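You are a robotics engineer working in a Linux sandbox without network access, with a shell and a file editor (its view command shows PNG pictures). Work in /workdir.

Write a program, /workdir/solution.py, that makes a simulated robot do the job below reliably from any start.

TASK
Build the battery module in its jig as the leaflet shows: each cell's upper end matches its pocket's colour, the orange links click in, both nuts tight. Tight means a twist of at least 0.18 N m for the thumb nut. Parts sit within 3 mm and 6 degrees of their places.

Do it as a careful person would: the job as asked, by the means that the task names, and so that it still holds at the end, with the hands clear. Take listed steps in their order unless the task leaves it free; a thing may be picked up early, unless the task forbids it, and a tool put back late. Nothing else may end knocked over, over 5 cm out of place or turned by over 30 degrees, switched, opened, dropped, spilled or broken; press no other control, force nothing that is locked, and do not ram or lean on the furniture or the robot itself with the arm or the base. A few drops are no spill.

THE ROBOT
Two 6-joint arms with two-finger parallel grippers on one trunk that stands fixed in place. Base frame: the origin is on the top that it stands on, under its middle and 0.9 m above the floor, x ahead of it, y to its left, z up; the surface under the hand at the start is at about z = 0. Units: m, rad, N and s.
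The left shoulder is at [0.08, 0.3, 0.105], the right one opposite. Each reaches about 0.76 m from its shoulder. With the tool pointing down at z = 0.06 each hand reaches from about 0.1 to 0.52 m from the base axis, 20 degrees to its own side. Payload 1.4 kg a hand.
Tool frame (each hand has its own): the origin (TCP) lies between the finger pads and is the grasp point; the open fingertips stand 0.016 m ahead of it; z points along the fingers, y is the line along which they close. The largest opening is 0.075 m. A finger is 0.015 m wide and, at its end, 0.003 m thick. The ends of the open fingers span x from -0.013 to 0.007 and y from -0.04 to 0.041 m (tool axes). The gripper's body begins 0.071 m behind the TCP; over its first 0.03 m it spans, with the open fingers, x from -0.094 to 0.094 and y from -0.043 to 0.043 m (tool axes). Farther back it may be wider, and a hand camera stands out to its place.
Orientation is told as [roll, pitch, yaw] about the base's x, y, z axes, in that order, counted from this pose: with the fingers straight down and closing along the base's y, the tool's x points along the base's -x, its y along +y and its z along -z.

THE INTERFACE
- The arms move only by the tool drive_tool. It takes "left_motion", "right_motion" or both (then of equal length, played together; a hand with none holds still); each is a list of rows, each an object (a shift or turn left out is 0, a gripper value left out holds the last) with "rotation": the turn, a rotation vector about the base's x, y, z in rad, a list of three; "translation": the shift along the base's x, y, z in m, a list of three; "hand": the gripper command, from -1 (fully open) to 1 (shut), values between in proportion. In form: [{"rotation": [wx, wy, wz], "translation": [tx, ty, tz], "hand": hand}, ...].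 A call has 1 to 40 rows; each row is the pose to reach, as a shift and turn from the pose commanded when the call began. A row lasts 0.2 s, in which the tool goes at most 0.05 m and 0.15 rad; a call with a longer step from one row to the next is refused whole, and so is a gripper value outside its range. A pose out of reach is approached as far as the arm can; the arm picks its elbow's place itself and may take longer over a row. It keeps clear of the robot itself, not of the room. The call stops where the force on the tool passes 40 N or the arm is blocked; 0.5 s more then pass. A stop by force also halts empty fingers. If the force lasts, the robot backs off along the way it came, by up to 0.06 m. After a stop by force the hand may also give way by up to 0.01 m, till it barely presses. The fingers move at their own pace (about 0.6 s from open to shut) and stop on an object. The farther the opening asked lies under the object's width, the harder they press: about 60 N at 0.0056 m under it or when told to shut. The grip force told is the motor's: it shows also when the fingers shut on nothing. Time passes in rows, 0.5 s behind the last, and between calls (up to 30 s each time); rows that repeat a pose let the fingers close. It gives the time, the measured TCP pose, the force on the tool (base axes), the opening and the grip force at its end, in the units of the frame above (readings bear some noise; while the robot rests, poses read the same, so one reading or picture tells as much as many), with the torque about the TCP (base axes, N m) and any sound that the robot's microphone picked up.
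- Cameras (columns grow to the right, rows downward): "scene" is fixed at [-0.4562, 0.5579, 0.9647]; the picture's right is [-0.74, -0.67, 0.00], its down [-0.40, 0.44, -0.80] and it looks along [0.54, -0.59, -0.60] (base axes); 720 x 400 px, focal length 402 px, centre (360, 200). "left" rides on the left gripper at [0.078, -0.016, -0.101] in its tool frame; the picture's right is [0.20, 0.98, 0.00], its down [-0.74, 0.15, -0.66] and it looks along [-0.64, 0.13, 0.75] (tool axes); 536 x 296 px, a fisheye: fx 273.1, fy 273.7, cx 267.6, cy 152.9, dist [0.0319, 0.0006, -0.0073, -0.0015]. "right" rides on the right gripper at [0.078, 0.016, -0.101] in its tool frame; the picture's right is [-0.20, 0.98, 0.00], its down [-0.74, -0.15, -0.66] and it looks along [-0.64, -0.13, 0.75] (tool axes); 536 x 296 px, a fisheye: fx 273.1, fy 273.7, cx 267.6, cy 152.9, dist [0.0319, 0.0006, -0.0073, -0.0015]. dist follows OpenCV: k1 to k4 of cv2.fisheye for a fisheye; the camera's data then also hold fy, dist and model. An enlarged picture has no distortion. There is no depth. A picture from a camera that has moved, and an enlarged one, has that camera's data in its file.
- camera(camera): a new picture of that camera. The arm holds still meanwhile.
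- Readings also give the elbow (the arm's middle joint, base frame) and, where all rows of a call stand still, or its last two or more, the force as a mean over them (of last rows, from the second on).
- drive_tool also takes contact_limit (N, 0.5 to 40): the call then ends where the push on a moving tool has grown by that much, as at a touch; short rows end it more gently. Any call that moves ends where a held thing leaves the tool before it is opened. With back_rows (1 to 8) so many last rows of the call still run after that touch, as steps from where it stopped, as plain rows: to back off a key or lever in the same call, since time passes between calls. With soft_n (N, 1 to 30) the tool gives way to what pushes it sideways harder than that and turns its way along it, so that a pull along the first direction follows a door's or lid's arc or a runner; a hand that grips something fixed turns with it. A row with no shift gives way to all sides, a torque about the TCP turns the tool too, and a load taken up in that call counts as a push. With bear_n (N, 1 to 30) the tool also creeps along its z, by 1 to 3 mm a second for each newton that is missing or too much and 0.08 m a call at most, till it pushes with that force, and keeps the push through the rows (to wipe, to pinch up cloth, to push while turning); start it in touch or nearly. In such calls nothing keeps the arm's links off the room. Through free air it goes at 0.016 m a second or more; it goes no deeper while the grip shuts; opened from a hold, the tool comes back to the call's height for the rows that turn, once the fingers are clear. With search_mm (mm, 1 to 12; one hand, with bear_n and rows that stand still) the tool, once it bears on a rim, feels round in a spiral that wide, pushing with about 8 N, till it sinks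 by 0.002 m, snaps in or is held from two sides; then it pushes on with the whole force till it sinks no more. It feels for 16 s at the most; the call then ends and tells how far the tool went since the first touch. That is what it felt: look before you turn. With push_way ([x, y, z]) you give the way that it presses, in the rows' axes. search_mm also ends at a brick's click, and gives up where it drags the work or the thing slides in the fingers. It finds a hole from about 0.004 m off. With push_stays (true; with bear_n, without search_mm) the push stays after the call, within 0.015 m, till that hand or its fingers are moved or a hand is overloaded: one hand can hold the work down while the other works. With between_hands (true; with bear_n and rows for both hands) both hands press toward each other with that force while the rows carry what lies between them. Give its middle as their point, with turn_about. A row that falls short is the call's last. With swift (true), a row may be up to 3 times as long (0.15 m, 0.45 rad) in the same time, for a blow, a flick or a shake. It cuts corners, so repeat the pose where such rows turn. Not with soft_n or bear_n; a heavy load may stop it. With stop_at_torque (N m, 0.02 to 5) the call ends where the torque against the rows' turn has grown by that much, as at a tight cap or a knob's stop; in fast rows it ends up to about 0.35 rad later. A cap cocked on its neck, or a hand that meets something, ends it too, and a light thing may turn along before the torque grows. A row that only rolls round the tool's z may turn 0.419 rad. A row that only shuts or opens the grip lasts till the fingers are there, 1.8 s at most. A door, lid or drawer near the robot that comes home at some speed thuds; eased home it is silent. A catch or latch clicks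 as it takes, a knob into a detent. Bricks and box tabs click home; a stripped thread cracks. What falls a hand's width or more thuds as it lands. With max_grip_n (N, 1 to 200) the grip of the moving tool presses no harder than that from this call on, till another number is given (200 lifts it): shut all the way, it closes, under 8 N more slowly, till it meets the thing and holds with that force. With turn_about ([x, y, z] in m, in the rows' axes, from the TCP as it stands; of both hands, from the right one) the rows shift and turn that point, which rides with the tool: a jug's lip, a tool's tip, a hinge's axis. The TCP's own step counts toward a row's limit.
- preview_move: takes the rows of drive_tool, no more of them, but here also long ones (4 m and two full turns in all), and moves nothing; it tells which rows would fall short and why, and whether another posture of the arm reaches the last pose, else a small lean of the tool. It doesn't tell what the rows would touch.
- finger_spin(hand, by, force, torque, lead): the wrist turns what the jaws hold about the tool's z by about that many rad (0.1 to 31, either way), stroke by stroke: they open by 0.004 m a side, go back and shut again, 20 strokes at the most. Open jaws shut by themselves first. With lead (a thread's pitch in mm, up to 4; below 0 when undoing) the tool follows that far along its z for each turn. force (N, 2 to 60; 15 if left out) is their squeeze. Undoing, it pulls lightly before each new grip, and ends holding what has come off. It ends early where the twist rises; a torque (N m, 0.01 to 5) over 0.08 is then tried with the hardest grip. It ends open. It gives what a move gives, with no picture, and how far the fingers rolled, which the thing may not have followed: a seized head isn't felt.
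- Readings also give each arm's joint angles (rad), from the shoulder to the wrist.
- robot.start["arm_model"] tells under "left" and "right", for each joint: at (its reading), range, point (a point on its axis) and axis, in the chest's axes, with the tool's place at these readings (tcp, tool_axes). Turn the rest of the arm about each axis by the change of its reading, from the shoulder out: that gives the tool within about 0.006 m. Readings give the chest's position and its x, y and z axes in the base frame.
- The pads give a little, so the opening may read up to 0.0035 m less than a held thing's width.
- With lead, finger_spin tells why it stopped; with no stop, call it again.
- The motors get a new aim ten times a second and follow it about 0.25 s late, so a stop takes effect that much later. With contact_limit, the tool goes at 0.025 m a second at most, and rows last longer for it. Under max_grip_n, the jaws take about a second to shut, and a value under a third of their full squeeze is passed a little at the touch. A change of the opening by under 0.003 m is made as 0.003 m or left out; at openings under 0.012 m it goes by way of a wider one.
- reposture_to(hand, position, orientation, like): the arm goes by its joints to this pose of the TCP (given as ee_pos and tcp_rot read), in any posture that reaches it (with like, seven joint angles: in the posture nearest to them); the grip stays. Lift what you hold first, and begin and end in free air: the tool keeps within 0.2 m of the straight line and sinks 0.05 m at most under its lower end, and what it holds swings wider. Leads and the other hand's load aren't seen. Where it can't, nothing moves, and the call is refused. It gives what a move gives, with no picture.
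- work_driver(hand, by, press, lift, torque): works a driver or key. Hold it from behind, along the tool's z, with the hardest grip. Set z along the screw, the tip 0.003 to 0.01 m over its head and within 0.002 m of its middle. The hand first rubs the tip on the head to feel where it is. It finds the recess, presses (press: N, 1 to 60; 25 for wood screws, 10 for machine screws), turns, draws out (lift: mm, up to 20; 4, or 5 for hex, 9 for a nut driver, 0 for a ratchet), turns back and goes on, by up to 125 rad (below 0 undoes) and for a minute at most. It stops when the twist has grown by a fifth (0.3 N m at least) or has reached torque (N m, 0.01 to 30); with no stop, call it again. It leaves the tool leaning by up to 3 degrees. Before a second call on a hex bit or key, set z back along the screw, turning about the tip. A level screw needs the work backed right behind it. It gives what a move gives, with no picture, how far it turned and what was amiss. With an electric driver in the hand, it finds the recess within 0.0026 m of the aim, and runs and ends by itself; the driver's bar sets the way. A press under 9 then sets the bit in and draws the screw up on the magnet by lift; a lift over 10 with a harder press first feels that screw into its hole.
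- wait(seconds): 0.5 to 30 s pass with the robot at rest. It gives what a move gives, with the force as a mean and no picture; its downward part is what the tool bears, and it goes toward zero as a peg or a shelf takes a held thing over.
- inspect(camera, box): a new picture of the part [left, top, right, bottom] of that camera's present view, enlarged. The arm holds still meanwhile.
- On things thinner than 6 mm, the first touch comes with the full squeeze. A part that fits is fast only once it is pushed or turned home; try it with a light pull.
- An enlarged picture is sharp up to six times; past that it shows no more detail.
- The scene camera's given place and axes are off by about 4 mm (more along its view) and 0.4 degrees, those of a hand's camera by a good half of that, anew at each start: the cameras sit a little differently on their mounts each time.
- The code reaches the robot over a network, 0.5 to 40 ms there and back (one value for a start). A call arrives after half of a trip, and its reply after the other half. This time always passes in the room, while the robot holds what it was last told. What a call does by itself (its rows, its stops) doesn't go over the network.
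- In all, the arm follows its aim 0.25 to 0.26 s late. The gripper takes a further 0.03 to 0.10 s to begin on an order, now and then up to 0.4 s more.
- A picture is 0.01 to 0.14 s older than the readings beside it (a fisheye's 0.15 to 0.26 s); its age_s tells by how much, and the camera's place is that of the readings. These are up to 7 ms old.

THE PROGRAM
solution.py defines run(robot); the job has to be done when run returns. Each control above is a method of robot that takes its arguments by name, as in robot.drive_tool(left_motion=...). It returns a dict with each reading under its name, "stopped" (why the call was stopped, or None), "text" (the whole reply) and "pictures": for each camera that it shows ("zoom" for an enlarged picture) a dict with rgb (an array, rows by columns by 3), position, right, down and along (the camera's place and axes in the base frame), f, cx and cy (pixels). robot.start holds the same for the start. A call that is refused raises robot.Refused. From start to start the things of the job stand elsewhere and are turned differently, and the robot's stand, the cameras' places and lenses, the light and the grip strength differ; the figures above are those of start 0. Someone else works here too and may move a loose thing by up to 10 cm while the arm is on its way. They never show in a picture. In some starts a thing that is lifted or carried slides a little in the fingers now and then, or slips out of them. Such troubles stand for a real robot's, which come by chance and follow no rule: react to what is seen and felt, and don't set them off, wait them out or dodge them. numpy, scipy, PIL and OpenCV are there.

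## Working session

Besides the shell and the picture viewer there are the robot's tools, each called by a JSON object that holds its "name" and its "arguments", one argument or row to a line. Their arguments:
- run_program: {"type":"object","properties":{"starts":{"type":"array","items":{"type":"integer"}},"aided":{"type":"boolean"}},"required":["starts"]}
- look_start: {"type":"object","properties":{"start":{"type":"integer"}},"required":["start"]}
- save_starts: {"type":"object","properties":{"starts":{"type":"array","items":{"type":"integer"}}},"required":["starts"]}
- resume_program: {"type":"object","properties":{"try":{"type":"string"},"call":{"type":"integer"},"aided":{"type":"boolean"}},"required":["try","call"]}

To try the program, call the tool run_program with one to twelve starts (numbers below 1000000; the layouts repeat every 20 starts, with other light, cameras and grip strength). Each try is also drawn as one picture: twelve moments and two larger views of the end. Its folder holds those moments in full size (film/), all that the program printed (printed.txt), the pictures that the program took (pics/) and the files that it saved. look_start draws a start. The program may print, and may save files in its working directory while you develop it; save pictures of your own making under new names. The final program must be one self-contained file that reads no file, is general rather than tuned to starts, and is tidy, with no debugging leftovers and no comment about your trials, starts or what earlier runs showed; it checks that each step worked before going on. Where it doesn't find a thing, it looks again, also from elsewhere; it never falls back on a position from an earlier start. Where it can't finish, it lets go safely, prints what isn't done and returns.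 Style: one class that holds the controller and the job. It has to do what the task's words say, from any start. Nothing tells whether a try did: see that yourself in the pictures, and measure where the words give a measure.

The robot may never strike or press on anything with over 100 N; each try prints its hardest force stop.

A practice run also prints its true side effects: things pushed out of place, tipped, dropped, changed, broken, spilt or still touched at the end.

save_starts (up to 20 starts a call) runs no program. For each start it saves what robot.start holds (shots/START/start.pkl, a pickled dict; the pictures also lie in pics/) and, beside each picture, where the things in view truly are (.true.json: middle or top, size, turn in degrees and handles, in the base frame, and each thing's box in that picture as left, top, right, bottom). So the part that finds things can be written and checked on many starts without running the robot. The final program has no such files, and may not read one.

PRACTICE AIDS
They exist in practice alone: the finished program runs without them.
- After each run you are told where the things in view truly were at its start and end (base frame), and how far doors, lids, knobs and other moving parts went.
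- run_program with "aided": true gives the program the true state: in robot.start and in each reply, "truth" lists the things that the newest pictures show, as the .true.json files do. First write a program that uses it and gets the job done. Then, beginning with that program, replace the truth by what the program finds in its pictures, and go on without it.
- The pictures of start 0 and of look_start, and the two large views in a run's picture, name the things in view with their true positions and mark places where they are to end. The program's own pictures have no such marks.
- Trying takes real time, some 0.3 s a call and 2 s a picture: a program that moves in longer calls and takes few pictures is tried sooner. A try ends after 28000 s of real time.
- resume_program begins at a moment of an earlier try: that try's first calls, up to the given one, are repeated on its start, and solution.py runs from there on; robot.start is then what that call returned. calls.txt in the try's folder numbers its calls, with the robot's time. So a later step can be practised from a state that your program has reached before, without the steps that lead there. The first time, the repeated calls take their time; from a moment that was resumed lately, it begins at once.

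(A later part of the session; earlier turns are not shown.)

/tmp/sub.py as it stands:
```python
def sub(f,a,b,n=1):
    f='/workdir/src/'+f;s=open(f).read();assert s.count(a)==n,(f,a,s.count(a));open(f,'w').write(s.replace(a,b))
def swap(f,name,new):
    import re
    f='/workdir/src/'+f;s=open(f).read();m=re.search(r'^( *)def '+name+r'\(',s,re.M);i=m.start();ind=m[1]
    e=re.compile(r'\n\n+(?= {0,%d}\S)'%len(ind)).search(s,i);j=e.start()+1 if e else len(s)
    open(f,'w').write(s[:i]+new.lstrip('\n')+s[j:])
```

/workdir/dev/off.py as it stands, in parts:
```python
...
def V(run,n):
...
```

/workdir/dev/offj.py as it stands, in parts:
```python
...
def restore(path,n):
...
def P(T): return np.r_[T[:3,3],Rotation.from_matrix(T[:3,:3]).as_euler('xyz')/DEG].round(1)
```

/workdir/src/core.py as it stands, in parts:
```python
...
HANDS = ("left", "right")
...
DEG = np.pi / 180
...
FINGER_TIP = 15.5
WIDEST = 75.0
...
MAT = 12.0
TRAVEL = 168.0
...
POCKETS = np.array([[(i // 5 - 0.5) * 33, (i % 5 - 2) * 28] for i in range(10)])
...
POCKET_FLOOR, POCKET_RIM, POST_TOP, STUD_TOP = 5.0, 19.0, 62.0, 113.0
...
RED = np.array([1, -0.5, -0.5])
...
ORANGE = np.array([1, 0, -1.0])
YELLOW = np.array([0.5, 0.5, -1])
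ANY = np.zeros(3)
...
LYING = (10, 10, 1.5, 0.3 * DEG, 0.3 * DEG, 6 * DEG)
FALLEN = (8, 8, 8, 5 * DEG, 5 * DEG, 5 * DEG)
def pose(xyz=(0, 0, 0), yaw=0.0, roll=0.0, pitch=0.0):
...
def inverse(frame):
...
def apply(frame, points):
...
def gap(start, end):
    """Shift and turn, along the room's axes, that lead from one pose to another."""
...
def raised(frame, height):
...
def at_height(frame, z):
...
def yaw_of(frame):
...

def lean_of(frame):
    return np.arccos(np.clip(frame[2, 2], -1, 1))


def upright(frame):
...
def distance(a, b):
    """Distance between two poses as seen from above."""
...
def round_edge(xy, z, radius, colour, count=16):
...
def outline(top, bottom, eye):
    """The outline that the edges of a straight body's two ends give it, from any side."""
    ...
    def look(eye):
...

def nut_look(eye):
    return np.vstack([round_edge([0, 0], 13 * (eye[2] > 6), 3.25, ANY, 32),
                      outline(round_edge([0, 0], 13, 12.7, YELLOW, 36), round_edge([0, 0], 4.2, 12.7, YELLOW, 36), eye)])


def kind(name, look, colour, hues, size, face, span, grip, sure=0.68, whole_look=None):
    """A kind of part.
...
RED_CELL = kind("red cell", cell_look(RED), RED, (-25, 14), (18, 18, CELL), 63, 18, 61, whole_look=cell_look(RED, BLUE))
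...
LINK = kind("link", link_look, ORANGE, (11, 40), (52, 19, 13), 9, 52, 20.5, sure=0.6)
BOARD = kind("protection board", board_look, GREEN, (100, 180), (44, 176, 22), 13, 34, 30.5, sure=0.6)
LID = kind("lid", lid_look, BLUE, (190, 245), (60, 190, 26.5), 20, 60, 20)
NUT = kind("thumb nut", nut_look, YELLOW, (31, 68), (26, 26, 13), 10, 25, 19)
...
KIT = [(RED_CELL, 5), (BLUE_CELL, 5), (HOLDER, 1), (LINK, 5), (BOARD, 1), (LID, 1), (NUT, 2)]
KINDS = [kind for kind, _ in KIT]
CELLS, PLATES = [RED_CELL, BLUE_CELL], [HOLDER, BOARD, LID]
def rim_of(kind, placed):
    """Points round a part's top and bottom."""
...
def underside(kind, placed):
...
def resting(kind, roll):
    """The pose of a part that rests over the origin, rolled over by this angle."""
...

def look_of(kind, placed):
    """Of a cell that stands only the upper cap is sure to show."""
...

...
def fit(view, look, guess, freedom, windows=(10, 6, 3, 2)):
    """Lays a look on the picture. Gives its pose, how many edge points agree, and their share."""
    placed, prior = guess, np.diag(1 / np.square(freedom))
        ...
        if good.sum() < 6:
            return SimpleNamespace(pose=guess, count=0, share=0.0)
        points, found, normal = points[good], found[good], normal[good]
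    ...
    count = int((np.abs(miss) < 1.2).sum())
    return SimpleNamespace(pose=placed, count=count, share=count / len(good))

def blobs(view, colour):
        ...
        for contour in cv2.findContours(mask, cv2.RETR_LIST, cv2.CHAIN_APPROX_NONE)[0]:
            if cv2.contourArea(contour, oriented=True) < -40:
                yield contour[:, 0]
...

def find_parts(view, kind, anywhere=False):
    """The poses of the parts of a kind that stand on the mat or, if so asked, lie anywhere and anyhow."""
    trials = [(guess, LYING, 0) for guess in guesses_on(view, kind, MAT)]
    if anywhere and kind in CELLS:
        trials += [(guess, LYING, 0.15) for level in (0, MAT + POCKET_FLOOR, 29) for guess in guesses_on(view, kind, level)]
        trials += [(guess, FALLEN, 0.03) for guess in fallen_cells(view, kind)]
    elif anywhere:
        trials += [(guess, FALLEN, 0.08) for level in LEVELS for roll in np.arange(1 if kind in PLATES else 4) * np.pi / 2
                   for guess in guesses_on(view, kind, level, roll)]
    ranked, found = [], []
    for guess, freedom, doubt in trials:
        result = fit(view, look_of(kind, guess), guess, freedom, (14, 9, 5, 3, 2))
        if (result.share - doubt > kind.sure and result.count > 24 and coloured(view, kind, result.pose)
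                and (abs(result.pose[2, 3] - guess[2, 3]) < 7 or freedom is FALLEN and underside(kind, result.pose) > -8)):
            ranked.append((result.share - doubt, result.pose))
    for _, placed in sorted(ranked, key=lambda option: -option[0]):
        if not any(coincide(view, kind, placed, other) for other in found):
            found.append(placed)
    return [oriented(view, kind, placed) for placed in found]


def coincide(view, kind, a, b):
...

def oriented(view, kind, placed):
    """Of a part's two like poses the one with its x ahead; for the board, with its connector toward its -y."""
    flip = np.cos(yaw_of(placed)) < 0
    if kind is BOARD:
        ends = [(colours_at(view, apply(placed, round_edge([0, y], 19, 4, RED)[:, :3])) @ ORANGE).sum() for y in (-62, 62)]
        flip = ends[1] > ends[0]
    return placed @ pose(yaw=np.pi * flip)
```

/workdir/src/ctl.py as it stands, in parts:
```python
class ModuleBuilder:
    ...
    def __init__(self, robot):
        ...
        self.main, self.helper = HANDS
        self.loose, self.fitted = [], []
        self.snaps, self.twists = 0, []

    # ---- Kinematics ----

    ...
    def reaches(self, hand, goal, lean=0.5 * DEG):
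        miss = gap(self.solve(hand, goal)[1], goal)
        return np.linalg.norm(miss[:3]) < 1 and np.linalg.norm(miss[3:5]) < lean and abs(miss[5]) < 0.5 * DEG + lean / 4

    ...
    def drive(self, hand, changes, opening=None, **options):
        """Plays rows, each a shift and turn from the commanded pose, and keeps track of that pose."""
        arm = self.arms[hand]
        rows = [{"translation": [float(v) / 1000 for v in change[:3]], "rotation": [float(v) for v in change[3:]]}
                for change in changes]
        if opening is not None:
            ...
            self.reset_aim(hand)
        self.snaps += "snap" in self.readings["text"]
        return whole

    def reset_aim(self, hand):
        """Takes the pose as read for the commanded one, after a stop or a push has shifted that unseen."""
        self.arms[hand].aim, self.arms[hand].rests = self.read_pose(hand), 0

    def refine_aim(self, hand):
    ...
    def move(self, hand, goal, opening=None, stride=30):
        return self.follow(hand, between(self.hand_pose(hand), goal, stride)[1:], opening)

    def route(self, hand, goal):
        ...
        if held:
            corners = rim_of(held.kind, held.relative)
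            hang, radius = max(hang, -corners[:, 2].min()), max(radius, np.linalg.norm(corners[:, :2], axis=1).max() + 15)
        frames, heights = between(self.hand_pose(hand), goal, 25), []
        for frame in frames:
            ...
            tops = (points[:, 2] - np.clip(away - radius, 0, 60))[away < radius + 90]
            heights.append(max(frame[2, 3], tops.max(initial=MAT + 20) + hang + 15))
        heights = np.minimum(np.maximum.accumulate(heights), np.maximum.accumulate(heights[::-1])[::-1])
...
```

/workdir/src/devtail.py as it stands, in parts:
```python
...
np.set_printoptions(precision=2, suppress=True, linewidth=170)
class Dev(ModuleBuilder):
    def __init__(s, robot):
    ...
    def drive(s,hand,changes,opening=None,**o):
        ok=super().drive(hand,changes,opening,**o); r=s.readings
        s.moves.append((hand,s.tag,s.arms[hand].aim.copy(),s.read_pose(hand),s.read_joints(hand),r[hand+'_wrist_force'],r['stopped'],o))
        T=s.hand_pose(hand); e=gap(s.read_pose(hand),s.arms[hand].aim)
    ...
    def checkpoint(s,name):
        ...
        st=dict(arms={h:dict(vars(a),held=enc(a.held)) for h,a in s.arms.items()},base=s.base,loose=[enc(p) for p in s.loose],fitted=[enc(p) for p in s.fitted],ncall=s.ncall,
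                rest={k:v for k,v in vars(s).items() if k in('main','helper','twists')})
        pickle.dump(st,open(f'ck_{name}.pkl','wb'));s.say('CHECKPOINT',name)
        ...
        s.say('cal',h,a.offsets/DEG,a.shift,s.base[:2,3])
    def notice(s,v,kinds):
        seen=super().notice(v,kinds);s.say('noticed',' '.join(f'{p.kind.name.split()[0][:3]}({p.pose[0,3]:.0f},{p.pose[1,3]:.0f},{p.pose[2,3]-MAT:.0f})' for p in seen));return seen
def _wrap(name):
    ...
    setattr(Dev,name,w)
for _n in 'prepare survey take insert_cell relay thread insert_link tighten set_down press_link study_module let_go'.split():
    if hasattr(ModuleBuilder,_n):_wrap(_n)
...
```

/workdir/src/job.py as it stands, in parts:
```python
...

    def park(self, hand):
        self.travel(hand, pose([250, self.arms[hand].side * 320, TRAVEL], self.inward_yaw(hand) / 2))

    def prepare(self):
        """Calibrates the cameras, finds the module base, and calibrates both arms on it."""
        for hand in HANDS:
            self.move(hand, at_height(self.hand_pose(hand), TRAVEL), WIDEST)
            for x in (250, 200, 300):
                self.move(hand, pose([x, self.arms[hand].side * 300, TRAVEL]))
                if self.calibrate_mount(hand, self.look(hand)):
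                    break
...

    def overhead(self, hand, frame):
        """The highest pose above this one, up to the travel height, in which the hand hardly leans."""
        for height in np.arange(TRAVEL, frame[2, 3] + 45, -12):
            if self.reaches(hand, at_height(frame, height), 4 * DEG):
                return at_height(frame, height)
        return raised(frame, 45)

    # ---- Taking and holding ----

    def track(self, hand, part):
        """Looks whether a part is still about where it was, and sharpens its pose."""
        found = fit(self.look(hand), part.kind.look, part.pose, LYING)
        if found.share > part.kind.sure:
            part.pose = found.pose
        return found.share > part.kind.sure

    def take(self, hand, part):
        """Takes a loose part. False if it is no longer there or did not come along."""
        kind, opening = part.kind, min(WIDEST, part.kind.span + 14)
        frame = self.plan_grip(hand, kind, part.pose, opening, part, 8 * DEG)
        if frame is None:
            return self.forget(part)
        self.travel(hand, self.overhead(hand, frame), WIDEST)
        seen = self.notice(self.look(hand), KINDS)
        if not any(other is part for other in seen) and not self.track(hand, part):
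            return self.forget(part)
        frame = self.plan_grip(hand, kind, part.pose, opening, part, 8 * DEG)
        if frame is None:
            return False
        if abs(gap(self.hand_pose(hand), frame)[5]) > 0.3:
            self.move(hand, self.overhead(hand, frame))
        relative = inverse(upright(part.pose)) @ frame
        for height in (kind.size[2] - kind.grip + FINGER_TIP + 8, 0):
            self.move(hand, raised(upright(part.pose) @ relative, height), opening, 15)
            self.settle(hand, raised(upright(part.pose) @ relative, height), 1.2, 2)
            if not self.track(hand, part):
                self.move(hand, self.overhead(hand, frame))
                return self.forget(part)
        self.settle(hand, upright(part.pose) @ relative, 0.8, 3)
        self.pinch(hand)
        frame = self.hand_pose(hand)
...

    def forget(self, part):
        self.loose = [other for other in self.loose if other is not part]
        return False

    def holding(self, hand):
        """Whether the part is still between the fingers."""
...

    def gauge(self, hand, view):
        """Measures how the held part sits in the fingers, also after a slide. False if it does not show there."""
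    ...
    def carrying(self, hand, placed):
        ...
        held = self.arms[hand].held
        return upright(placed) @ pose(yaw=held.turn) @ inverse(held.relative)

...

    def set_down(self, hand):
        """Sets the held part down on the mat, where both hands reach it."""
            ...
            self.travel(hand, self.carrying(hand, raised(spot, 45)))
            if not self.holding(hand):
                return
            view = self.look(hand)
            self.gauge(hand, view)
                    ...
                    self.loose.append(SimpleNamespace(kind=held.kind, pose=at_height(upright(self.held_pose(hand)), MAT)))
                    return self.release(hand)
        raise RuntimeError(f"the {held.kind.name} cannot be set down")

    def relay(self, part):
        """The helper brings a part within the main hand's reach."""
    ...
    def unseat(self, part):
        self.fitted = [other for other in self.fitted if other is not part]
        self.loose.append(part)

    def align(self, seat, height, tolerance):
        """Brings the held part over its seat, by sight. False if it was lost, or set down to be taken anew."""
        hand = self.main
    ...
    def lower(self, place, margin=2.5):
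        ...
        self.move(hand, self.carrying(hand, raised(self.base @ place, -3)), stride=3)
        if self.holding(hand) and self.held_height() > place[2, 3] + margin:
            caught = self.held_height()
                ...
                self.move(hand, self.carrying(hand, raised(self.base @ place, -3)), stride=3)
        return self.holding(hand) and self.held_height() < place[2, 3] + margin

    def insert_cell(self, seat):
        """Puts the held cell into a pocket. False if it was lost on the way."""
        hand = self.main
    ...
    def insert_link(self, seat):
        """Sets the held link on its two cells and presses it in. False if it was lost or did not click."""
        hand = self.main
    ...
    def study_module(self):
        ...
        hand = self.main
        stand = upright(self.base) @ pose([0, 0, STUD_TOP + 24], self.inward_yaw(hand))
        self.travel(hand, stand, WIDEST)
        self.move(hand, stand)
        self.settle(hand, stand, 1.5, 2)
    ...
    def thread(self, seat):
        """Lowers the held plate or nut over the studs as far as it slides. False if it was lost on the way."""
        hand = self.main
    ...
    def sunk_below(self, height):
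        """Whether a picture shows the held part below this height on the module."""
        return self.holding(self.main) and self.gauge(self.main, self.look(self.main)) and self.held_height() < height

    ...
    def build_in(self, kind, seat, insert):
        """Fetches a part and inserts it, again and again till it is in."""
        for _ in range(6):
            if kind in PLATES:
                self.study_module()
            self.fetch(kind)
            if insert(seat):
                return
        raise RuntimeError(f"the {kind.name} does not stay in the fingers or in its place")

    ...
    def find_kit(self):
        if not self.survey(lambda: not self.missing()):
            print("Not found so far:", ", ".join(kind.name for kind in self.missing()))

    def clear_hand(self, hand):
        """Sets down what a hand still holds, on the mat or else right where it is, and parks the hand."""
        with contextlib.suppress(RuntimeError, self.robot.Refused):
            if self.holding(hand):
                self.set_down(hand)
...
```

View /tmp/m.png

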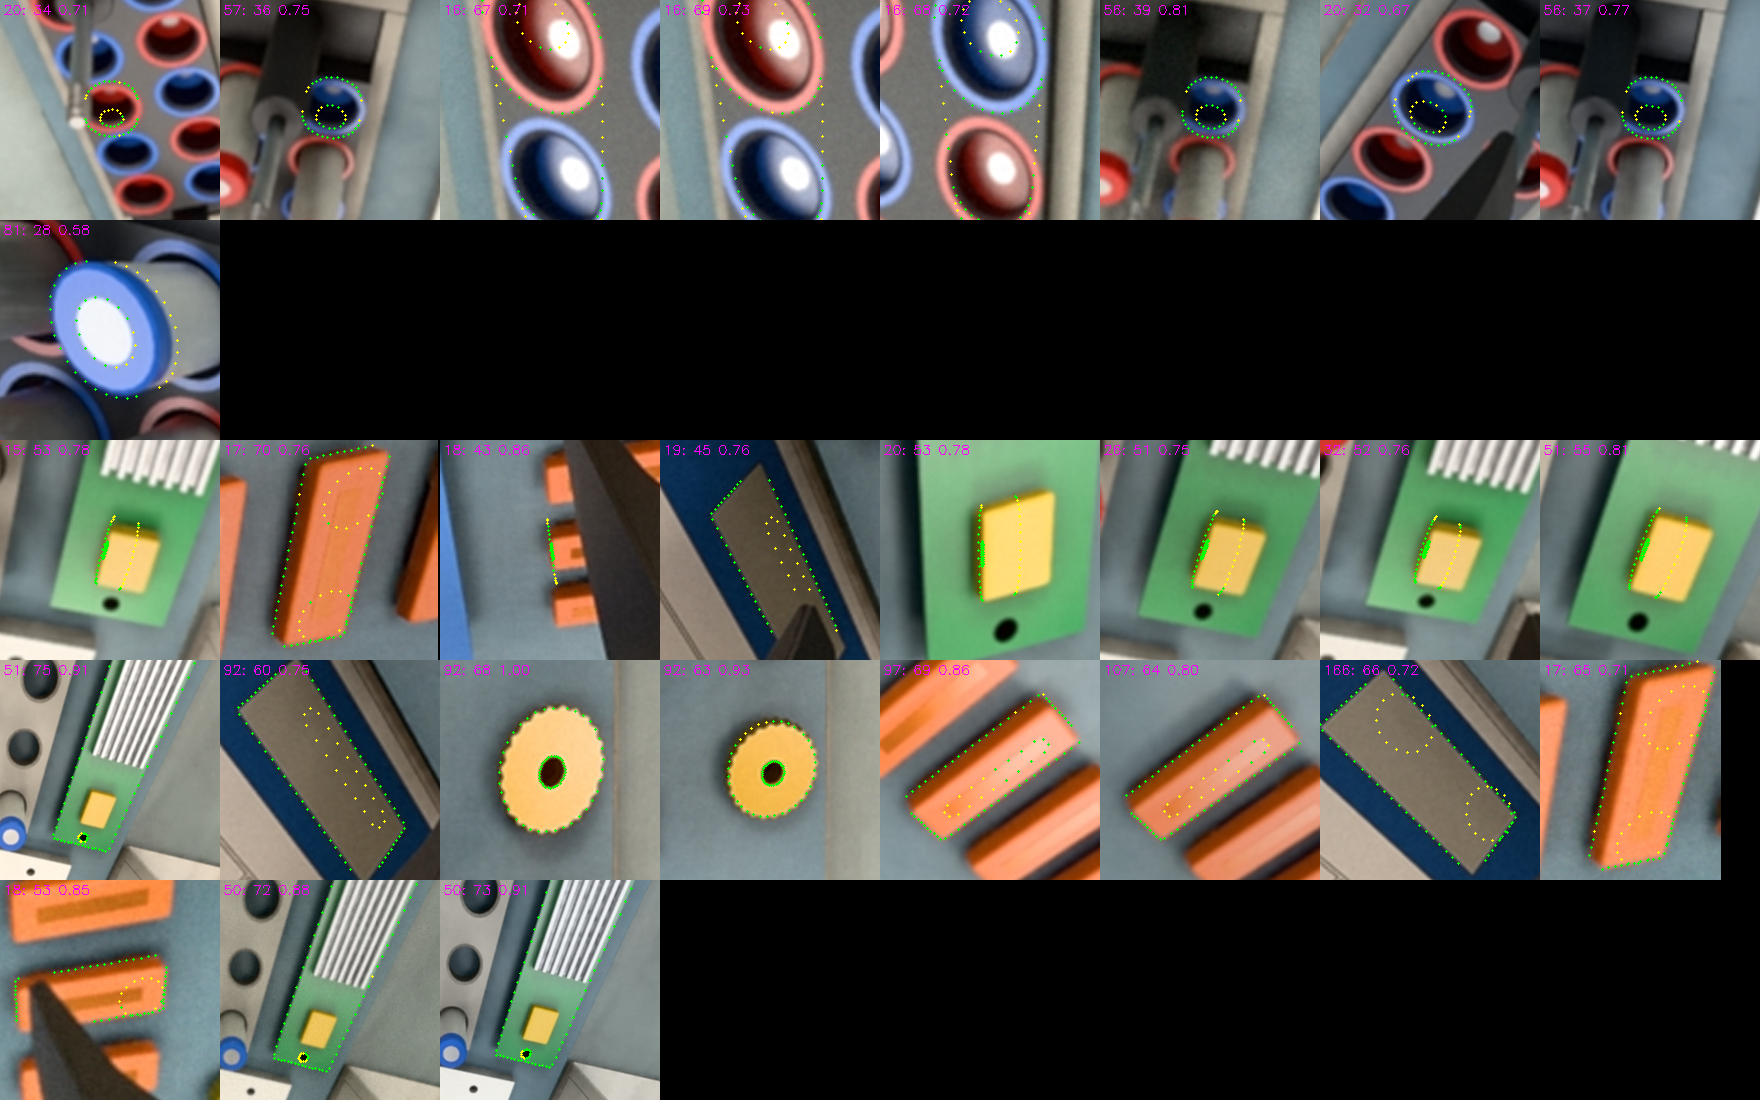

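```bash
cd /workdir/src; python3 - <<'E'
exec(open('/tmp/sub.py').read())
# ---- core
sub('core.py','''            return SimpleNamespace(pose=guess, count=0, share=0.0)''','''            return SimpleNamespace(pose=guess, count=0, share=0.0, whole=0.0)''')
sub('core.py','''    return SimpleNamespace(pose=placed, count=count, share=count / len(good))''','''    return SimpleNamespace(pose=placed, count=count, share=count / len(good), whole=count / len(edges))''')
sub('core.py','''"""Lays a look on the picture. Gives its pose, how many edge points agree, and their share."""''','''"""Lays a look on the picture. Gives its pose, how many points agree, and their share of those in sight and of all."""''')
swap('core.py','find_parts','''
def find_parts(view, kind, anywhere=False):
    """The poses of the parts of a kind that stand on the mat or, if so asked, lie anywhere and anyhow."""
    trials = [(guess, LYING, 0) for guess in guesses_on(view, kind, MAT)]
    if anywhere and kind in CELLS:
        trials += [(guess, LYING, 0.87) for level in (0, MAT + POCKET_FLOOR, 29) for guess in guesses_on(view, kind, level)]
        trials += [(guess, FALLEN, 0.78) for guess in fallen_cells(view, kind)]
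    elif anywhere:
        trials += [(guess, FALLEN, 0.8 if roll else 0.66) for roll in np.arange(1 if kind in PLATES else 4) * np.pi / 2
                   for level in LEVELS for guess in guesses_on(view, kind, level, roll)]
    ranked, found = [], []
    for guess, freedom, least in trials:
        result = fit(view, look_of(kind, guess), guess, freedom, (14, 9, 5, 3, 2))
        if (result.share > kind.sure and result.whole > least and result.count > 24 and coloured(view, kind, result.pose)
                and (abs(result.pose[2, 3] - guess[2, 3]) < 7 or freedom is FALLEN and underside(kind, result.pose) > -8)):
            ranked.append((result.share - 0.08 * (least > 0), result.pose))
    for _, placed in sorted(ranked, key=lambda option: -option[0]):
        if not any(coincide(view, kind, placed, other) for other in found):
            found.append(placed)
    return [oriented(view, kind, placed) for placed in found]
''')
swap('core.py','oriented','''
def oriented(view, kind, placed):
    """Of a part's two like poses the one with its x ahead, or with a positive roll, or with the connector toward -y."""
    flip = roll_of(placed) < 0 if attitude(placed) else np.cos(yaw_of(placed)) < 0
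    if kind is BOARD:
        ends = [(colours_at(view, apply(placed, round_edge([0, y], 19, 4, RED)[:, :3])) @ ORANGE).sum() for y in (-62, 62)]
        flip = ends[1] > ends[0]
    return placed @ pose(yaw=np.pi * flip)
''')
swap('core.py','nut_look','''
def nut_look(eye):
    hole = round_edge([0, 0], 13 * (eye[2] > 0), 3.25, ANY, 32)
    head = outline(round_edge([0, 0], 13, 12.7, YELLOW, 36), round_edge([0, 0], 4.2, 12.7, YELLOW, 36), eye)
    return np.vstack([hole, head]) if abs(eye[2]) > 0.3 * np.linalg.norm(eye) else head
''')
sub('core.py','''def lean_of(frame):''','''def roll_of(frame):
    return np.arctan2(frame[2, 1], frame[2, 2])


def attitude(frame):
    """The roll in whole quarter turns at which a part at this pose would come to rest."""
    return round(roll_of(frame) / (np.pi / 2)) % 4 * np.pi / 2


def lean_of(frame):''')
swap('core.py','between','''
def levelled(frame):
    """The pose set upright if it nearly is."""
    return upright(frame) if lean_of(frame) < 6 * DEG else frame


def between(start, end, stride, home_yaw):
    """Poses along the straight way from start to end, both included, that never face away from the home yaw."""
    a, b = (np.r_[frame[:3, 3], Rotation.from_matrix((pose(yaw=-home_yaw) @ frame)[:3, :3]).as_euler("xyz")]
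            for frame in (start, end))
    count = int(max(np.linalg.norm(b[:3] - a[:3]) / stride, np.linalg.norm(b[3:] - a[3:]) / 0.12)) + 2
    return [pose([x, y, z], yaw + home_yaw, roll, pitch) for x, y, z, roll, pitch, yaw in np.linspace(a, b, count)]
''')
sub('core.py','''def look_of(kind, placed):''','''def hold_at(kind, roll, point, lean, turn):
    """The hand's pose in the frame of a part that rests at this roll, leaning about the line along which it closes."""
    room = (apply(resting(kind, roll), point)[2] - 2 - 5 * abs(np.sin(lean))) / np.cos(lean)
    depth = min(pinch_point(kind)[2] + FINGER_TIP - kind.grip, room)
    return pose(point, roll=lean - roll) @ pose([0, 0, FINGER_TIP - depth], turn)


def holds_for(kind, roll):
    """All the ways to hold a part that rests at this roll, each with its lean."""
    points = [pinch_point(kind)] + [[0, 0, z] for z in (42, 32, 22, 12) if kind in CELLS and roll]
    spins = np.arange(0, 180, 22.5) * DEG if kind.round and not roll else [0]
    leans = np.array([0] if kind in PLATES else [0, -15, 15, -30, 30]) * DEG
    return [(pose(yaw=spin) @ hold_at(kind, roll, point, lean, turn), lean)
            for spin, point, lean, turn in itertools.product(spins, points, leans, (-np.pi / 2, np.pi / 2))]


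def look_of(kind, placed):''')
# ---- ctl
sub('ctl.py','''        self.loose, self.fitted = [], []
''','''        self.loose, self.fitted = [], []
        self.upset, self.last_seen = set(), None
        self.dice = np.random.default_rng(0)
''')
sub('ctl.py','''        miss = gap(self.solve(hand, goal)[1], goal)
''','''        miss = gap(self.solve(hand, goal, self.arms[hand].home)[1], goal)
''')
sub('ctl.py','''        """Plays rows, each a shift and turn from the commanded pose, and keeps track of that pose."""''','''        """Plays rows, each a shift and turn from the commanded pose, and keeps track of that pose.

        Raises InterruptedError if the held part has left the fingers.
        """''')
sub('ctl.py','''        self.snaps += "snap" in self.readings["text"]
''','''        self.snaps += "snap" in self.readings["text"]
        if arm.held and (self.width(hand) < arm.held.kind.span - 6 or "left the tool" in self.readings["text"]):
            self.upset.add(arm.held.kind.name)
            self.last_seen, arm.held = self.hand_pose(hand)[:2, 3], None
            self.move(hand, raised(self.hand_pose(hand), 25))
            raise InterruptedError
''')
sub('ctl.py','''between(self.hand_pose(hand), goal, stride)[1:]''','''between(self.hand_pose(hand), goal, stride, self.inward_yaw(hand) / 2)[1:]''')
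sub('ctl.py','''between(self.hand_pose(hand), goal, 25), []''','''between(self.hand_pose(hand), goal, 25, self.inward_yaw(hand) / 2), []''')
sub('ctl.py','''            heights.append(max(frame[2, 3], tops.max(initial=MAT + 20) + hang + 15))''','''            heights.append(max(frame[2, 3], tops.max(initial=MAT + 20) + hang + 15 + 70 * np.sin(lean_of(levelled(frame)))))''')
sub('ctl.py','''            corners = rim_of(held.kind, held.relative)
''','''            corners = np.vstack([rim_of(held.kind, pose(-frame[:3, 3]) @ frame @ held.relative)
                                 for frame in (self.hand_pose(hand), goal)])
''')
# ---- job
swap('job.py','park','''
    def park(self, hand):
        stand = pose([250, self.arms[hand].side * 320, TRAVEL], self.inward_yaw(hand) / 2)
        if np.linalg.norm(gap(self.hand_pose(hand), stand) * [1, 1, 1, 100, 100, 100]) > 15:
            self.travel(hand, stand)

    def make_way(self, hand):
        """Parks the other hand."""
        self.park(HANDS[hand == "left"])
''')
swap('job.py','notice','''
    def astray(self, part):
        """Whether a loose part is anywhere but upright on the mat."""
        return lean_of(part.pose) > 6 * DEG or abs(part.pose[2, 3] - MAT) > 8 or self.on_module(part.pose)

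    def notice(self, view):
        """Enters the loose parts that a picture shows, and gives them."""
        seen = []
        for kind, count in KIT:
            fitted = [part.pose for part in self.fitted if part.kind is kind]
            anywhere = kind.name in self.upset
            for placed in find_parts(view, kind, anywhere) if len(fitted) < count else []:
                if self.on_module(placed) and not (anywhere and placed[2, 3] > MAT + 2.5):
                    continue
                if (distance(placed, view.camera) < 220 and abs(placed[0, 3] - self.base[0, 3]) < 210
                        and not any(coincide(view, kind, placed, other) for other in fitted)):
                    known = [part for part in self.lying(kind)
                             if distance(part.pose, placed) < 14 or anywhere and coincide(view, kind, part.pose, placed)]
                    part = known[0] if known else SimpleNamespace(kind=kind)
                    part.pose = placed
                    self.loose += [] if known else [part]
                    seen.append(part)
        return seen
''')
swap('job.py','survey','''
    def stands(self):
        """Hands and poses to look for parts from: round where one was last seen, then all over the bench."""
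        hands = (self.main, self.helper)
        for hand, quarters in itertools.product(hands, (1, 0, 0.5, 1.5)) if self.last_seen is not None else []:
            stand = self.viewpoint(hand, self.last_seen, quarters * self.inward_yaw(hand), 70)
            if self.arms[hand].side * stand[1, 3] > -60 and self.reaches(hand, stand, 6 * DEG):
                yield hand, stand
        for places in ([(270, 330, 0), (360, 330, 1), (340, 130, 1)], [(260, 40, 0), (280, 200, 0), (330, 260, 0.5)],
                       [(210, 150, 0), (210, 380, 0), (300, 440, 0.5), (370, 230, 1), (340, 40, 0.7), (280, 250, 1)]):
            for hand, (x, y, quarters) in itertools.product(hands, places):
                yield hand, pose([x, self.arms[hand].side * y, TRAVEL], quarters * self.inward_yaw(hand))

    def survey(self, kinds):
        """Looks over the bench, stand by stand, until no part of these kinds is missing."""
        for hand, stand in self.stands():
            if not any(kind in kinds for kind in self.missing()):
                break
            self.make_way(hand)
            self.travel(hand, stand, WIDEST)
            self.notice(self.look(hand))
''')
sub('job.py','''        if not self.survey(lambda: not self.missing()):
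''','''        self.survey(KINDS)
        if self.missing():
''')
swap('job.py','overhead','''
    def overhead(self, hand, frame):
        """The highest upright pose above this one, up to the travel height, in which the hand hardly leans."""
        for height in np.arange(max(TRAVEL, frame[2, 3] + 50), frame[2, 3] + 45, -12):
            if self.reaches(hand, at_height(upright(frame), height), 4 * DEG):
                return at_height(upright(frame), height)
        return raised(upright(frame), 45)

    def can_hold(self, hand, frame):
        """Whether the hand reaches this pose and the way to it, without going far to the other hand's side."""
        return self.arms[hand].side * frame[1, 3] > -100 and self.reaches(hand, frame, 2 * DEG) and all(
            self.reaches(hand, other, 8 * DEG) for other in (frame @ pose([0, 0, 30]), raised(frame, 45)))

    def plan_tipping(self, kind, placed, points):
        """The hand, hold and end pose that roll a part, lying between the hands, a quarter turn toward upright."""
        roll, (x, y, _) = attitude(placed), apply(placed, pinch_point(kind))
        if not (220 < x < 330 and abs(y) < 90 and abs(underside(kind, placed) - MAT) < 6 and roll):
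            return None
        lean, short = (35 * DEG, 0) if kind in CELLS else (40 * DEG, 7 * DEG)
        hold = hold_at(kind, roll, pinch_point(kind), lean, -np.pi / 2)
        end = pose([x, y, MAT], yaw_of(placed)) @ resting(kind, roll - np.pi / 2 + short)
        if all(self.clearance(points, frame @ hold, kind.span, kind.span + 14) > 2 for frame in (placed, end)):
            for hand in (self.helper, self.main):
                if self.can_hold(hand, placed @ hold) and self.can_hold(hand, end @ hold):
                    return hand, hold, end
        return None

    def plan_recovery(self, part):
        """The hand, hold and end pose that bring a stray part a step nearer to standing on the mat, or None.

        A part that is rolled over is first laid between the hands, and there tipped up.
        """
        kind, roll, points, side = part.kind, attitude(part.pose), self.obstacles(part), self.arms[self.main].side
        twins = [part.pose] + [part.pose @ pose(yaw=np.pi)] * (roll == np.pi)
        for placed in twins:
            tipping = self.plan_tipping(kind, placed, points)
            if tipping:
                part.pose = placed
                return tipping
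        spots = (pose([x, side * y, MAT], (90 + side * way) * DEG) @ resting(kind, roll)
                 for way, x, y in itertools.product((10, 20, 0, -15), (250, 230, 270), (-55, -35, -75)))
        spots = [spot for spot in spots if self.plan_tipping(kind, spot, points)]
        options = [(min(self.clearance(points, part.pose @ hold, kind.span, kind.span + 9), 4), hold, lean)
                   for hold, lean in holds_for(kind, roll)]
        options.sort(key=lambda option: 4 * abs(option[2]) - option[0] + self.dice.uniform(0, 2))
        for (room, hold, _), hand in itertools.product(options, (self.main, self.helper)):
            if room > -1.5 and self.can_hold(hand, part.pose @ hold):
                if not roll:
                    return hand, hold, None
                for spot in spots:
                    for end in [spot] + [spot @ pose(yaw=np.pi)] * (roll == np.pi):
                        if self.can_hold(hand, end @ hold):
                            return hand, hold, end
        return None
''')
swap('job.py','track','''
    def track(self, hand, part, fallen=False):
        """Looks whether a part is still about where it was, and sharpens its pose."""
        found = fit(self.look(hand), look_of(part.kind, part.pose), part.pose, FALLEN if fallen else LYING)
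        there = found.share > part.kind.sure - 0.1 * fallen
        part.pose = found.pose if there else part.pose
        return there
''')
swap('job.py','take','''
    def approach(self, hand, part, hold):
        """Goes over a loose part and finds it again. Gives the hold to take it with, or None."""
        opening = min(WIDEST, part.kind.span + 14)
        planned = part.pose
        frame = self.plan_grip(hand, part.kind, planned, opening, part, 8 * DEG) if hold is None else planned @ hold
        if frame is None:
            return self.forget(part)
        self.make_way(hand)
        self.travel(hand, self.overhead(hand, frame), WIDEST)
        seen = any(other is part for other in self.notice(self.look(hand)))
        if hold is not None:
            if seen and abs(attitude(part.pose) - attitude(planned)) > 1:
                return None
            part.pose = planned
            return hold if self.track(hand, part, fallen=True) else self.forget(part)
        if not seen and not self.track(hand, part):
            return self.forget(part)
        frame = self.plan_grip(hand, part.kind, part.pose, opening, part, 8 * DEG)
        return None if frame is None or self.astray(part) else inverse(levelled(part.pose)) @ frame

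    def take(self, hand, part, hold=None):
        """Takes a loose part; a stray one with the given hold. False if it is no longer there or is missed."""
        kind, fallen = part.kind, hold is not None
        opening = min(WIDEST, kind.span + (9 if fallen else 14))
        hold = self.approach(hand, part, hold)
        if hold is None:
            return False
        overhead = self.overhead(hand, part.pose @ hold)
        if abs(gap(self.hand_pose(hand), overhead)[5]) > 0.3:
            self.move(hand, overhead)
        for height in (rim_of(kind, inverse(hold))[:, 2].max() + FINGER_TIP + 8, 0):
            frame = levelled(part.pose) @ hold @ pose([0, 0, height])
            self.move(hand, frame, opening, 15)
            self.settle(hand, frame, 1.2, 2)
            if not self.track(hand, part, fallen):
                self.move(hand, overhead)
                self.forget(part)
                return False
        self.settle(hand, levelled(part.pose) @ hold, 0.8, 3)
        self.pinch(hand)
        frame = self.hand_pose(hand)
        if abs(self.width(hand) - kind.span) > 5:
            self.grip(hand, opening)
            self.move(hand, overhead)
            return False
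        self.forget(part)
        relative = inverse(frame) @ part.pose
        relative[1, 3] = 0
        if kind.round and not attitude(part.pose):
            relative = relative @ pose(yaw=-yaw_of(relative))
        elif kind is not BOARD and not attitude(part.pose) and yaw_of(relative) * self.inward_yaw(hand) > 0:
            relative = relative @ pose(yaw=np.pi)
        self.arms[hand].held = SimpleNamespace(kind=kind, relative=relative, turn=0)
        self.move(hand, raised(levelled(frame), 30), stride=10)
        return True
''')
swap('job.py','forget','''
    def forget(self, part):
        self.loose = [other for other in self.loose if other is not part]
        self.last_seen = part.pose[:2, 3]
''')
s=open('job.py').read();i=s.index('    def holding(');j=s.index('    def gauge(');open('job.py','w').write(s[:i]+s[j:])
swap('job.py','release','''
    def release(self, hand):
        """Lets go of the held part and lifts the fingers off it. Only between cells do they open narrowly."""
        kind, self.arms[hand].held = self.arms[hand].held.kind, None
        self.grip(hand, kind.span + (7 if kind in CELLS else 14))
        self.move(hand, raised(self.hand_pose(hand), 30), stride=10)
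''')
sub('job.py','''        return upright(placed) @ pose(yaw=held.turn) @ inverse(held.relative)''','''        return levelled(placed) @ pose(yaw=held.turn) @ inverse(held.relative)''')
swap('job.py','set_down','''
    def lay(self, hand, spot):
        """Lowers the held part to this place on the mat. True if it got there and was let go."""
        kind = self.arms[hand].held.kind
        self.move(hand, self.carrying(hand, raised(spot, 15)))
        self.move(hand, self.carrying(hand, raised(spot, -4)), stride=5)
        self.gauge(hand, self.look(hand))
        placed = self.held_pose(hand)
        if underside(kind, placed) > MAT + 5:
            return False
        x, y, _ = apply(placed, [0, 0, kind.size[2] / 2])
        self.loose.append(SimpleNamespace(kind=kind, pose=pose([x, y, MAT], yaw_of(placed)) @ resting(kind, attitude(placed))))
        self.release(hand)
        return True

    def set_down(self, hand, end=None):
        """Sets the held part down on the mat: at the given pose, or else upright where both hands reach it."""
        held = self.arms[hand].held
        held.turn = self.inward_yaw(hand) * (held.kind.round and end is None)
        spot = self.free_spot(held.kind) if end is None else end
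        for _ in range(5):
            self.travel(hand, self.carrying(hand, raised(spot, 45)))
            view = self.look(hand)
            self.gauge(hand, view)
            self.notice(without(view, rim_of(held.kind, self.held_pose(hand))))
            planned, spot = spot, self.free_spot(held.kind, spot) if end is None else end
            if np.allclose(planned, spot) and self.lay(hand, spot):
                return
        raise RuntimeError(f"the {held.kind.name} cannot be set down")
''')
swap('job.py','relay','''
    def shift(self, part, hand, hold=None, end=None):
        """Takes a loose part and sets it down between the hands."""
        if self.take(hand, part, hold):
            self.set_down(hand, end)
''')
swap('job.py','fetch','''
    def recover(self, kind):
        """Searches for what is missing of a kind, and works on one of its stray parts. False if none can be."""
        if kind in self.missing():
            self.upset.add(kind.name)
            self.survey([kind])
        for part in filter(self.astray, self.lying(kind)):
            plan = self.plan_recovery(part)
            if plan:
                self.shift(part, *plan)
                return True
        return False

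    def fetch(self, kind):
        """Gets a part of this kind into the main hand."""
        for _ in range(16):
            if self.recover(kind):
                continue
            parts = [part for part in self.lying(kind) if not self.astray(part)]
            if not parts:
                break
            part = min(parts, key=lambda part: distance(part.pose, self.base))
            if (self.arms[self.main].side * part.pose[1, 3] < -100
                    or self.plan_grip(self.main, kind, part.pose, kind.span, part) is None):
                self.shift(part, self.helper)
                continue
            if kind in PLATES:
                self.study_module()
            if self.take(self.main, part):
                return
        raise RuntimeError(f"no {kind.name} could be taken")
''')
sub('job.py','''        self.loose.append(part)

    def align''','''        self.loose.append(part)
        self.upset.add(part.kind.name)

    def align''')
sub('job.py','''False if it was lost, or set down to be taken anew."""''','''False if it had to be set down, to be taken anew."""''')
sub('job.py','''            if not self.holding(hand):
                return False
''','',4)
sub('job.py','''        if self.holding(hand) and self.held_height() >''','''        if self.held_height() >''')
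sub('job.py','''        return self.holding(hand) and self.held_height() <''','''        return self.held_height() <''')
sub('job.py','''return self.holding(self.main) and self.gauge(''','''return self.gauge(''')
sub('job.py','''"""Puts the held cell into a pocket. False if it was lost on the way."""''','''"""Puts the held cell into a pocket. False if it has to be taken anew."""''')
sub('job.py','''False if it was lost or did not click."""''','''False if it has to be taken anew."""''')
sub('job.py','''as far as it slides. False if it was lost on the way."""''','''as far as it slides. False if it has to be taken anew."""''')
sub('job.py','''        stand = upright(self.base) @ pose([0, 0, STUD_TOP + 24], self.inward_yaw(hand))
''','''        stand = upright(self.base) @ pose([0, 0, STUD_TOP + 24], self.inward_yaw(hand))
        self.make_way(hand)
''')
sub('job.py','''            if kind in PLATES:
                self.study_module()
            self.fetch(kind)
            if insert(seat):
                return
''','''            with contextlib.suppress(InterruptedError):
                self.fetch(kind)
                if insert(seat):
                    return
''')
sub('job.py','''        for _ in range(6):
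            with''','''        for _ in range(8):
            with''')
sub('job.py','if self.holding(hand):','if self.arms[hand].held:',2)
sub('job.py','contextlib.suppress(RuntimeError, self.robot.Refused)','contextlib.suppress(RuntimeError, InterruptedError, self.robot.Refused)',2)
sub('job.py','''                self.release(hand)
            self.park(hand)
''','''                self.release(hand)
        with contextlib.suppress(RuntimeError, self.robot.Refused):
            self.park(hand)
''')
sub('job.py','''        for hand in HANDS:
            self.clear_hand(hand)''','''        for hand in sorted(HANDS, key=lambda hand: self.arms[hand].held is not None):
            self.clear_hand(hand)''')
# ---- dev
sub('devtail.py','''    def notice(s,v,kinds):
        seen=super().notice(v,kinds);s.say('noticed',' '.join(f'{p.kind.name.split()[0][:3]}({p.pose[0,3]:.0f},{p.pose[1,3]:.0f},{p.pose[2,3]-MAT:.0f})' for p in seen));return seen''','''    def notice(s,v):
        seen=super().notice(v);s.say('noticed',' '.join(f'{p.kind.name.split()[0][:3]}({p.pose[0,3]:.0f},{p.pose[1,3]:.0f},{p.pose[2,3]-MAT:.0f})'+(f'ASTRAY{PP(p.pose)[3:]}' if s.astray(p) else '') for p in seen));return seen
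    def plan_recovery(s,part):
        t=time.process_time();r=super().plan_recovery(part);s.say('PLAN',part.kind.name,PP(part.pose),r and (r[0],PP(part.pose@r[1]),None if r[2] is None else (PP(r[2]),PP(r[2]@r[1]))),round(time.process_time()-t,1));return r''')
sub('devtail.py','''class Dev(ModuleBuilder):''','''def PP(T): return np.r_[T[:3,3],Rotation.from_matrix(T[:3,:3]).as_euler('xyz')/DEG].round().astype(int).tolist()
class Dev(ModuleBuilder):''')
sub('devtail.py','''        ok=super().drive(hand,changes,opening,**o); r=s.readings
''','''        try: ok=super().drive(hand,changes,opening,**o); r=s.readings
        except InterruptedError: s.say('DROPPED',s.upset,s.hand_pose(hand)[:3,3].round());raise
''')
sub('devtail.py','insert_cell relay thread','insert_cell shift thread')
sub('devtail.py',"if k in('main','helper','twists')","if k in('main','helper','twists','upset','last_seen')")
E
grep -n "holding\|relay(\|KINDS)" job.py ctl.py; ./mk.sh job.py devtail.py x2.py; python3 -m pyflakes ../solution.py 2>/dev/null | head
```

```text
job.py:134:        """The hand's pose for holding a part that stands here, clear of its neighbours, or None."""
job.py:199:    # ---- Taking and holding ----
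job.py:605:        self.survey(KINDS)
```

```bash
cd /workdir/src; python3 - <<'E'
exec(open('/tmp/sub.py').read())
swap('job.py','approach','''
    def approach(self, hand, part, hold):
        """Goes over a loose part and finds it again. Gives the hold to take it with, or None."""
        opening, planned, fallen = min(WIDEST, part.kind.span + 14), part.pose, hold is not None
        frame = planned @ hold if fallen else self.plan_grip(hand, part.kind, planned, opening, part, 8 * DEG)
        if frame is None:
            return self.forget(part)
        self.make_way(hand)
        self.travel(hand, self.overhead(hand, frame), WIDEST)
        if not any(other is part for other in self.notice(self.look(hand))) and not self.track(hand, part, fallen):
            return self.forget(part)
        if fallen:
            part.pose = part.pose @ pose(yaw=np.pi * (part.pose[:3, 0] @ planned[:3, 0] < 0))
            return hold if np.linalg.norm(gap(planned, part.pose)[3:]) < 20 * DEG else None
        frame = self.plan_grip(hand, part.kind, part.pose, opening, part, 8 * DEG)
        return None if frame is None or self.astray(part) else inverse(levelled(part.pose)) @ frame
''')
E
cd /workdir; cat > /tmp/t2.py <<'E'
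exec(open('/workdir/dev/offj.py').read())
def prep(run,n):
    s=restore(run+'/ck_survey.pkl',n);s.upset={'red cell','link','thumb nut','lid'};s.last_seen=None;s.dice=np.random.default_rng(0);return s
def plan(s,p):
    t=time.time();r=s.plan_recovery(p);print('  ',p.kind.name,P(p.pose),'->',r and (r[0],P(p.pose@r[1]),None if r[2] is None else (P(r[2]),P(r[2]@r[1]))),round(time.time()-t,1));return r
def chain(s,p):
    for i in range(4):
        r=plan(s,p)
        if not r or r[2] is None: break
        x,y,_=apply(r[2],[0,0,p.kind.size[2]/2]);p=SimpleNamespace(kind=p.kind,pose=pose([x,y,MAT],yaw_of(r[2]))@resting(p.kind,attitude(r[2])))
        if not s.astray(p): break
if __name__=='__main__':
    s=prep('027_start117',29)
    s.loose=[p for p in s.loose if not(p.kind is RED_CELL and p.pose[1,3]<310)]
    for n in (29,54,55):
        seen=s.notice(V('027_start117',n));print(n,[(p.kind.name,P(p.pose)) for p in seen if s.astray(p)],[k.name for k in s.missing()])
    for p in list(filter(s.astray,s.loose)): chain(s,p)
    s=prep('025_start31',19);s.loose=[p for p in s.loose if p.kind is not RED_CELL]
    for n in (19,20,22,23,25): s.notice(V('026_start31',n))
    for p in list(filter(s.astray,s.loose)): print('stray');chain(s,p)
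    s=prep('025_start31',19);s.loose=[p for p in s.loose if p.kind not in (LINK,NUT)]
    s.notice(V('026_start31',37))
    for p in list(filter(s.astray,s.loose)): print('stray');chain(s,p)
    s.loose=[p for p in s.loose if p.kind is not LID];s.notice(V('026_start31',45))
    for p in list(filter(s.astray,s.loose)): print('stray');chain(s,p)
E
python3 /tmp/t2.py
```

```text
29 [('red cell', array([308.2, 301.8,  31.5,  89.2,  -0. ,  86. ])), ('thumb nut', array([289.2, 207. ,  13.1,  83.8,  -0.3, -91. ]))] ['red cell']
54 [] ['red cell']
55 [] ['red cell']
   red cell [308.2 301.8  31.5  89.2  -0.   86. ] -> ('left', array([332.5, 300.2,  41.1,   0. ,  14.2,  -4. ]), (array([218. , -40.6,  21. ,  90. ,   0. , 100. ]), array([242.1, -36.4,  30.3,   0. ,  15. ,  10. ]))) 0.4
   red cell [218.  -40.6  21.   90.    0.  100. ] -> ('left', array([274.6, -30.7,  29.6,   0. ,  35. ,  10. ]), (array([268.7, -31.7,  12. ,   0. ,   0. , 100. ]), array([260.3, -33.2,  69.5,  -0. , -55. ,  10. ]))) 0.0
   thumb nut [289.2 207.   13.1  83.8  -0.3 -91. ] -> None 0.3
stray
   red cell [279.7 156.7  42.3  92.4  -0.1 -59.9] -> ('left', array([243. , 135.4,  50. ,  -0.1,  -2.4,  30.1]), (array([198. , -60.6,  21. ,  90. ,   0. , 100. ]), array([ 239.4,  -53.4,   30.5,    0. ,    0. , -170. ]))) 0.4
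   red cell [198.  -60.6  21.   90.    0.  100. ] -> ('right', array([254.6, -50.7,  29.6,   0. ,  35. ,  10. ]), (array([248.7, -51.7,  12. ,   0. ,   0. , 100. ]), array([240.3, -53.2,  69.5,  -0. , -55. ,  10. ]))) 0.0
stray
   red cell [ 337.3  144.4   16.2   67.1   -0.7 -127.8] -> ('left', array([302.9, 171.5,  44.9,  -0.7,  22.9, -38.1]), (array([198. , -60.6,  21. ,  90. ,   0. , 100. ]), array([ 248.7,  -51.7,   30.5,    0. ,    0. , -170. ]))) 0.4
   red cell [198.  -60.6  21.   90.    0.  100. ] -> ('right', array([254.6, -50.7,  29.6,   0. ,  35. ,  10. ]), (array([248.7, -51.7,  12. ,   0. ,   0. , 100. ]), array([240.3, -53.2,  69.5,  -0. , -55. ,  10. ]))) 0.0
stray
   red cell [350.9 296.4  36.3  93.4  -0.  -71.3] -> ('left', array([341.4, 293.2,  44.9,  -0. ,  11.6,  18.7]), (array([198. , -60.6,  21. ,  90. ,   0. , 100. ]), array([ 207.4,  -59. ,   30.3,    0. ,   15. , -170. ]))) 0.4
   red cell [198.  -60.6  21.   90.    0.  100. ] -> ('right', array([254.6, -50.7,  29.6,   0. ,  35. ,  10. ]), (array([248.7, -51.7,  12. ,   0. ,   0. , 100. ]), array([240.3, -53.2,  69.5,  -0. , -55. ,  10. ]))) 0.0
stray
   red cell [318.2 231.9  23.   88.8  -0.   10.6] -> ('left', array([320.4, 220.3,  32.8,   0. ,  -1.2, -79.4]), (array([198. , -60.6,  21. ,  90. ,   0. , 100. ]), array([209.8, -58.6,  30.5,   0. ,   0. ,  10. ]))) 0.4
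   red cell [198.  -60.6  21.   90.    0.  100. ] -> ('right', array([254.6, -50.7,  29.6,   0. ,  35. ,  10. ]), (array([248.7, -51.7,  12. ,   0. ,   0. , 100. ]), array([240.3, -53.2,  69.5,  -0. , -55. ,  10. ]))) 0.0
stray
   link [292.3 -91.8  25.2 177.3   0.9 166.1] -> ('right', array([291.3, -95.4,  30.3,  -0.9, -17.7,  76.3]), (array([250., -75.,  25., 180.,   0., 110.]), array([246.7, -76.2,  30.3,  -0. , -15. ,  20. ]))) 0.2
   link [ 250.  -75.   25. -180.    0.  110.] -> None 0.2
stray
   thumb nut [ 241.  -132.9   -1.3    2.4   -1.3   -0. ] -> ('right', array([ 240.5, -133.7,   17.7,   -1.3,   -2.4,   90. ]), None) 0.0
stray
   link [292.2 -90.2  22.7 176.7   0.1 166.4] -> None 0.1
stray
   lid [ 335.3 -119.2   22.4   -4.8    6.1  -34.4] -> ('right', array([ 338. , -119. ,   42.3,    6.1,    4.8,   56.1]), None) 0.0
```

```bash
cd /workdir/src; python3 - <<'E'
exec(open('/tmp/sub.py').read())
sub('core.py','''        trials += [(guess, FALLEN, 0.8 if roll else 0.66) for roll in np.arange(1 if kind in PLATES else 4) * np.pi / 2
                   for level in LEVELS for guess in guesses_on(view, kind, level, roll)]''','''        rolls = np.array([0] + [2] * (kind not in PLATES) + [1, 3] * (kind is LINK)) * np.pi / 2
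        trials += [(guess, FALLEN, 0.8 if roll else 0.66)
                   for roll in rolls for level in LEVELS for guess in guesses_on(view, kind, level, roll)]''')
sub('job.py','''        for height in (rim_of(kind, inverse(hold))[:, 2].max() + FINGER_TIP + 8, 0):
''','''        clear = np.clip(rim_of(kind, inverse(hold))[:, 2].max(), None, 6) + FINGER_TIP + 8
        for height in [clear + 22] * fallen + [clear, 0]:
''')
E
cat > x4.py <<'E'
RESUME='027_start117/ck_survey.pkl'
def run(robot):
    def steps(b):
        for h in HANDS: b.reset_aim(h)
        reds=sorted(b.lying(RED_CELL),key=lambda p:distance(p.pose,b.base))
        for p in reds[:2]: b.forget(p)
        seat=pose([*POCKETS[0],POCKET_FLOOR]);b.fitted.append(SimpleNamespace(kind=RED_CELL,seat=seat,pose=b.base@seat))
        b.upset.add('red cell');b.last_seen=np.array([317.,297])
        b.build_in(RED_CELL,pose([*POCKETS[2],POCKET_FLOOR]),b.insert_cell)
        b.study_module();audit(b,'end');print('done')
    devrun(robot,steps)
E
./mk.sh job.py devtail.py x4.py; cd ..; sed -i 's/        r=plan(s,p)/        r=plan(s,p);s.forget(p)/' /tmp/t2.py; python3 /tmp/t2.py | grep -A3 " link" | cut -c1-220; sed -n 80,85p runs/027_start117/calls.txt | cut -c1-150
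```

```text
   link [292.3 -91.8  25.2 177.3   0.9 166.1] -> ('right', array([291.3, -95.4,  30.3,  -0.9, -17.7,  76.3]), (array([250., -75.,  25., 180.,   0., 110.]), array([246.7, -76.2,  30.3,  -0. , -15. ,  20. ]))) 0.2
   link [ 250.  -75.   25. -180.    0.  110.] -> ('left', array([259.5, -71.5,  29.1,   0. ,  40. ,  20. ]), (array([243.9, -77.2,  23. ,  97. ,   0. , 110. ]), array([241.3, -78.2,  33.6,  -0. , -43. ,  20. ]))) 0.0
   link [243.9 -77.2  21.5  90.    0.  110. ] -> ('left', array([259. , -71.7,  31.1,   0. ,  40. ,  20. ]), (array([250.7, -74.8,  13.2,   7. ,   0. , 110. ]), array([243.6, -77.3,  30.2,  -0. , -43. ,  20. ]))) 0.0
stray
   thumb nut [ 241.  -132.9   -1.3    2.4   -1.3   -0. ] -> ('right', array([ 240.5, -133.7,   17.7,   -1.3,   -2.4,   90. ]), None) 0.0
stray
   link [292.2 -90.2  22.7 176.7   0.1 166.4] -> None 0.0
stray
   lid [ 335.3 -119.2   22.4   -4.8    6.1  -34.4] -> ('right', array([ 338. , -119. ,   42.3,    6.1,    4.8,   56.1]), None) 0.0
80 107.9 s drive_tool
81 109.8 s drive_tool
82 112.3 s drive_tool
83 113.7 s drive_tool
84 116.7 s drive_tool
85 116.7 s inspect
```

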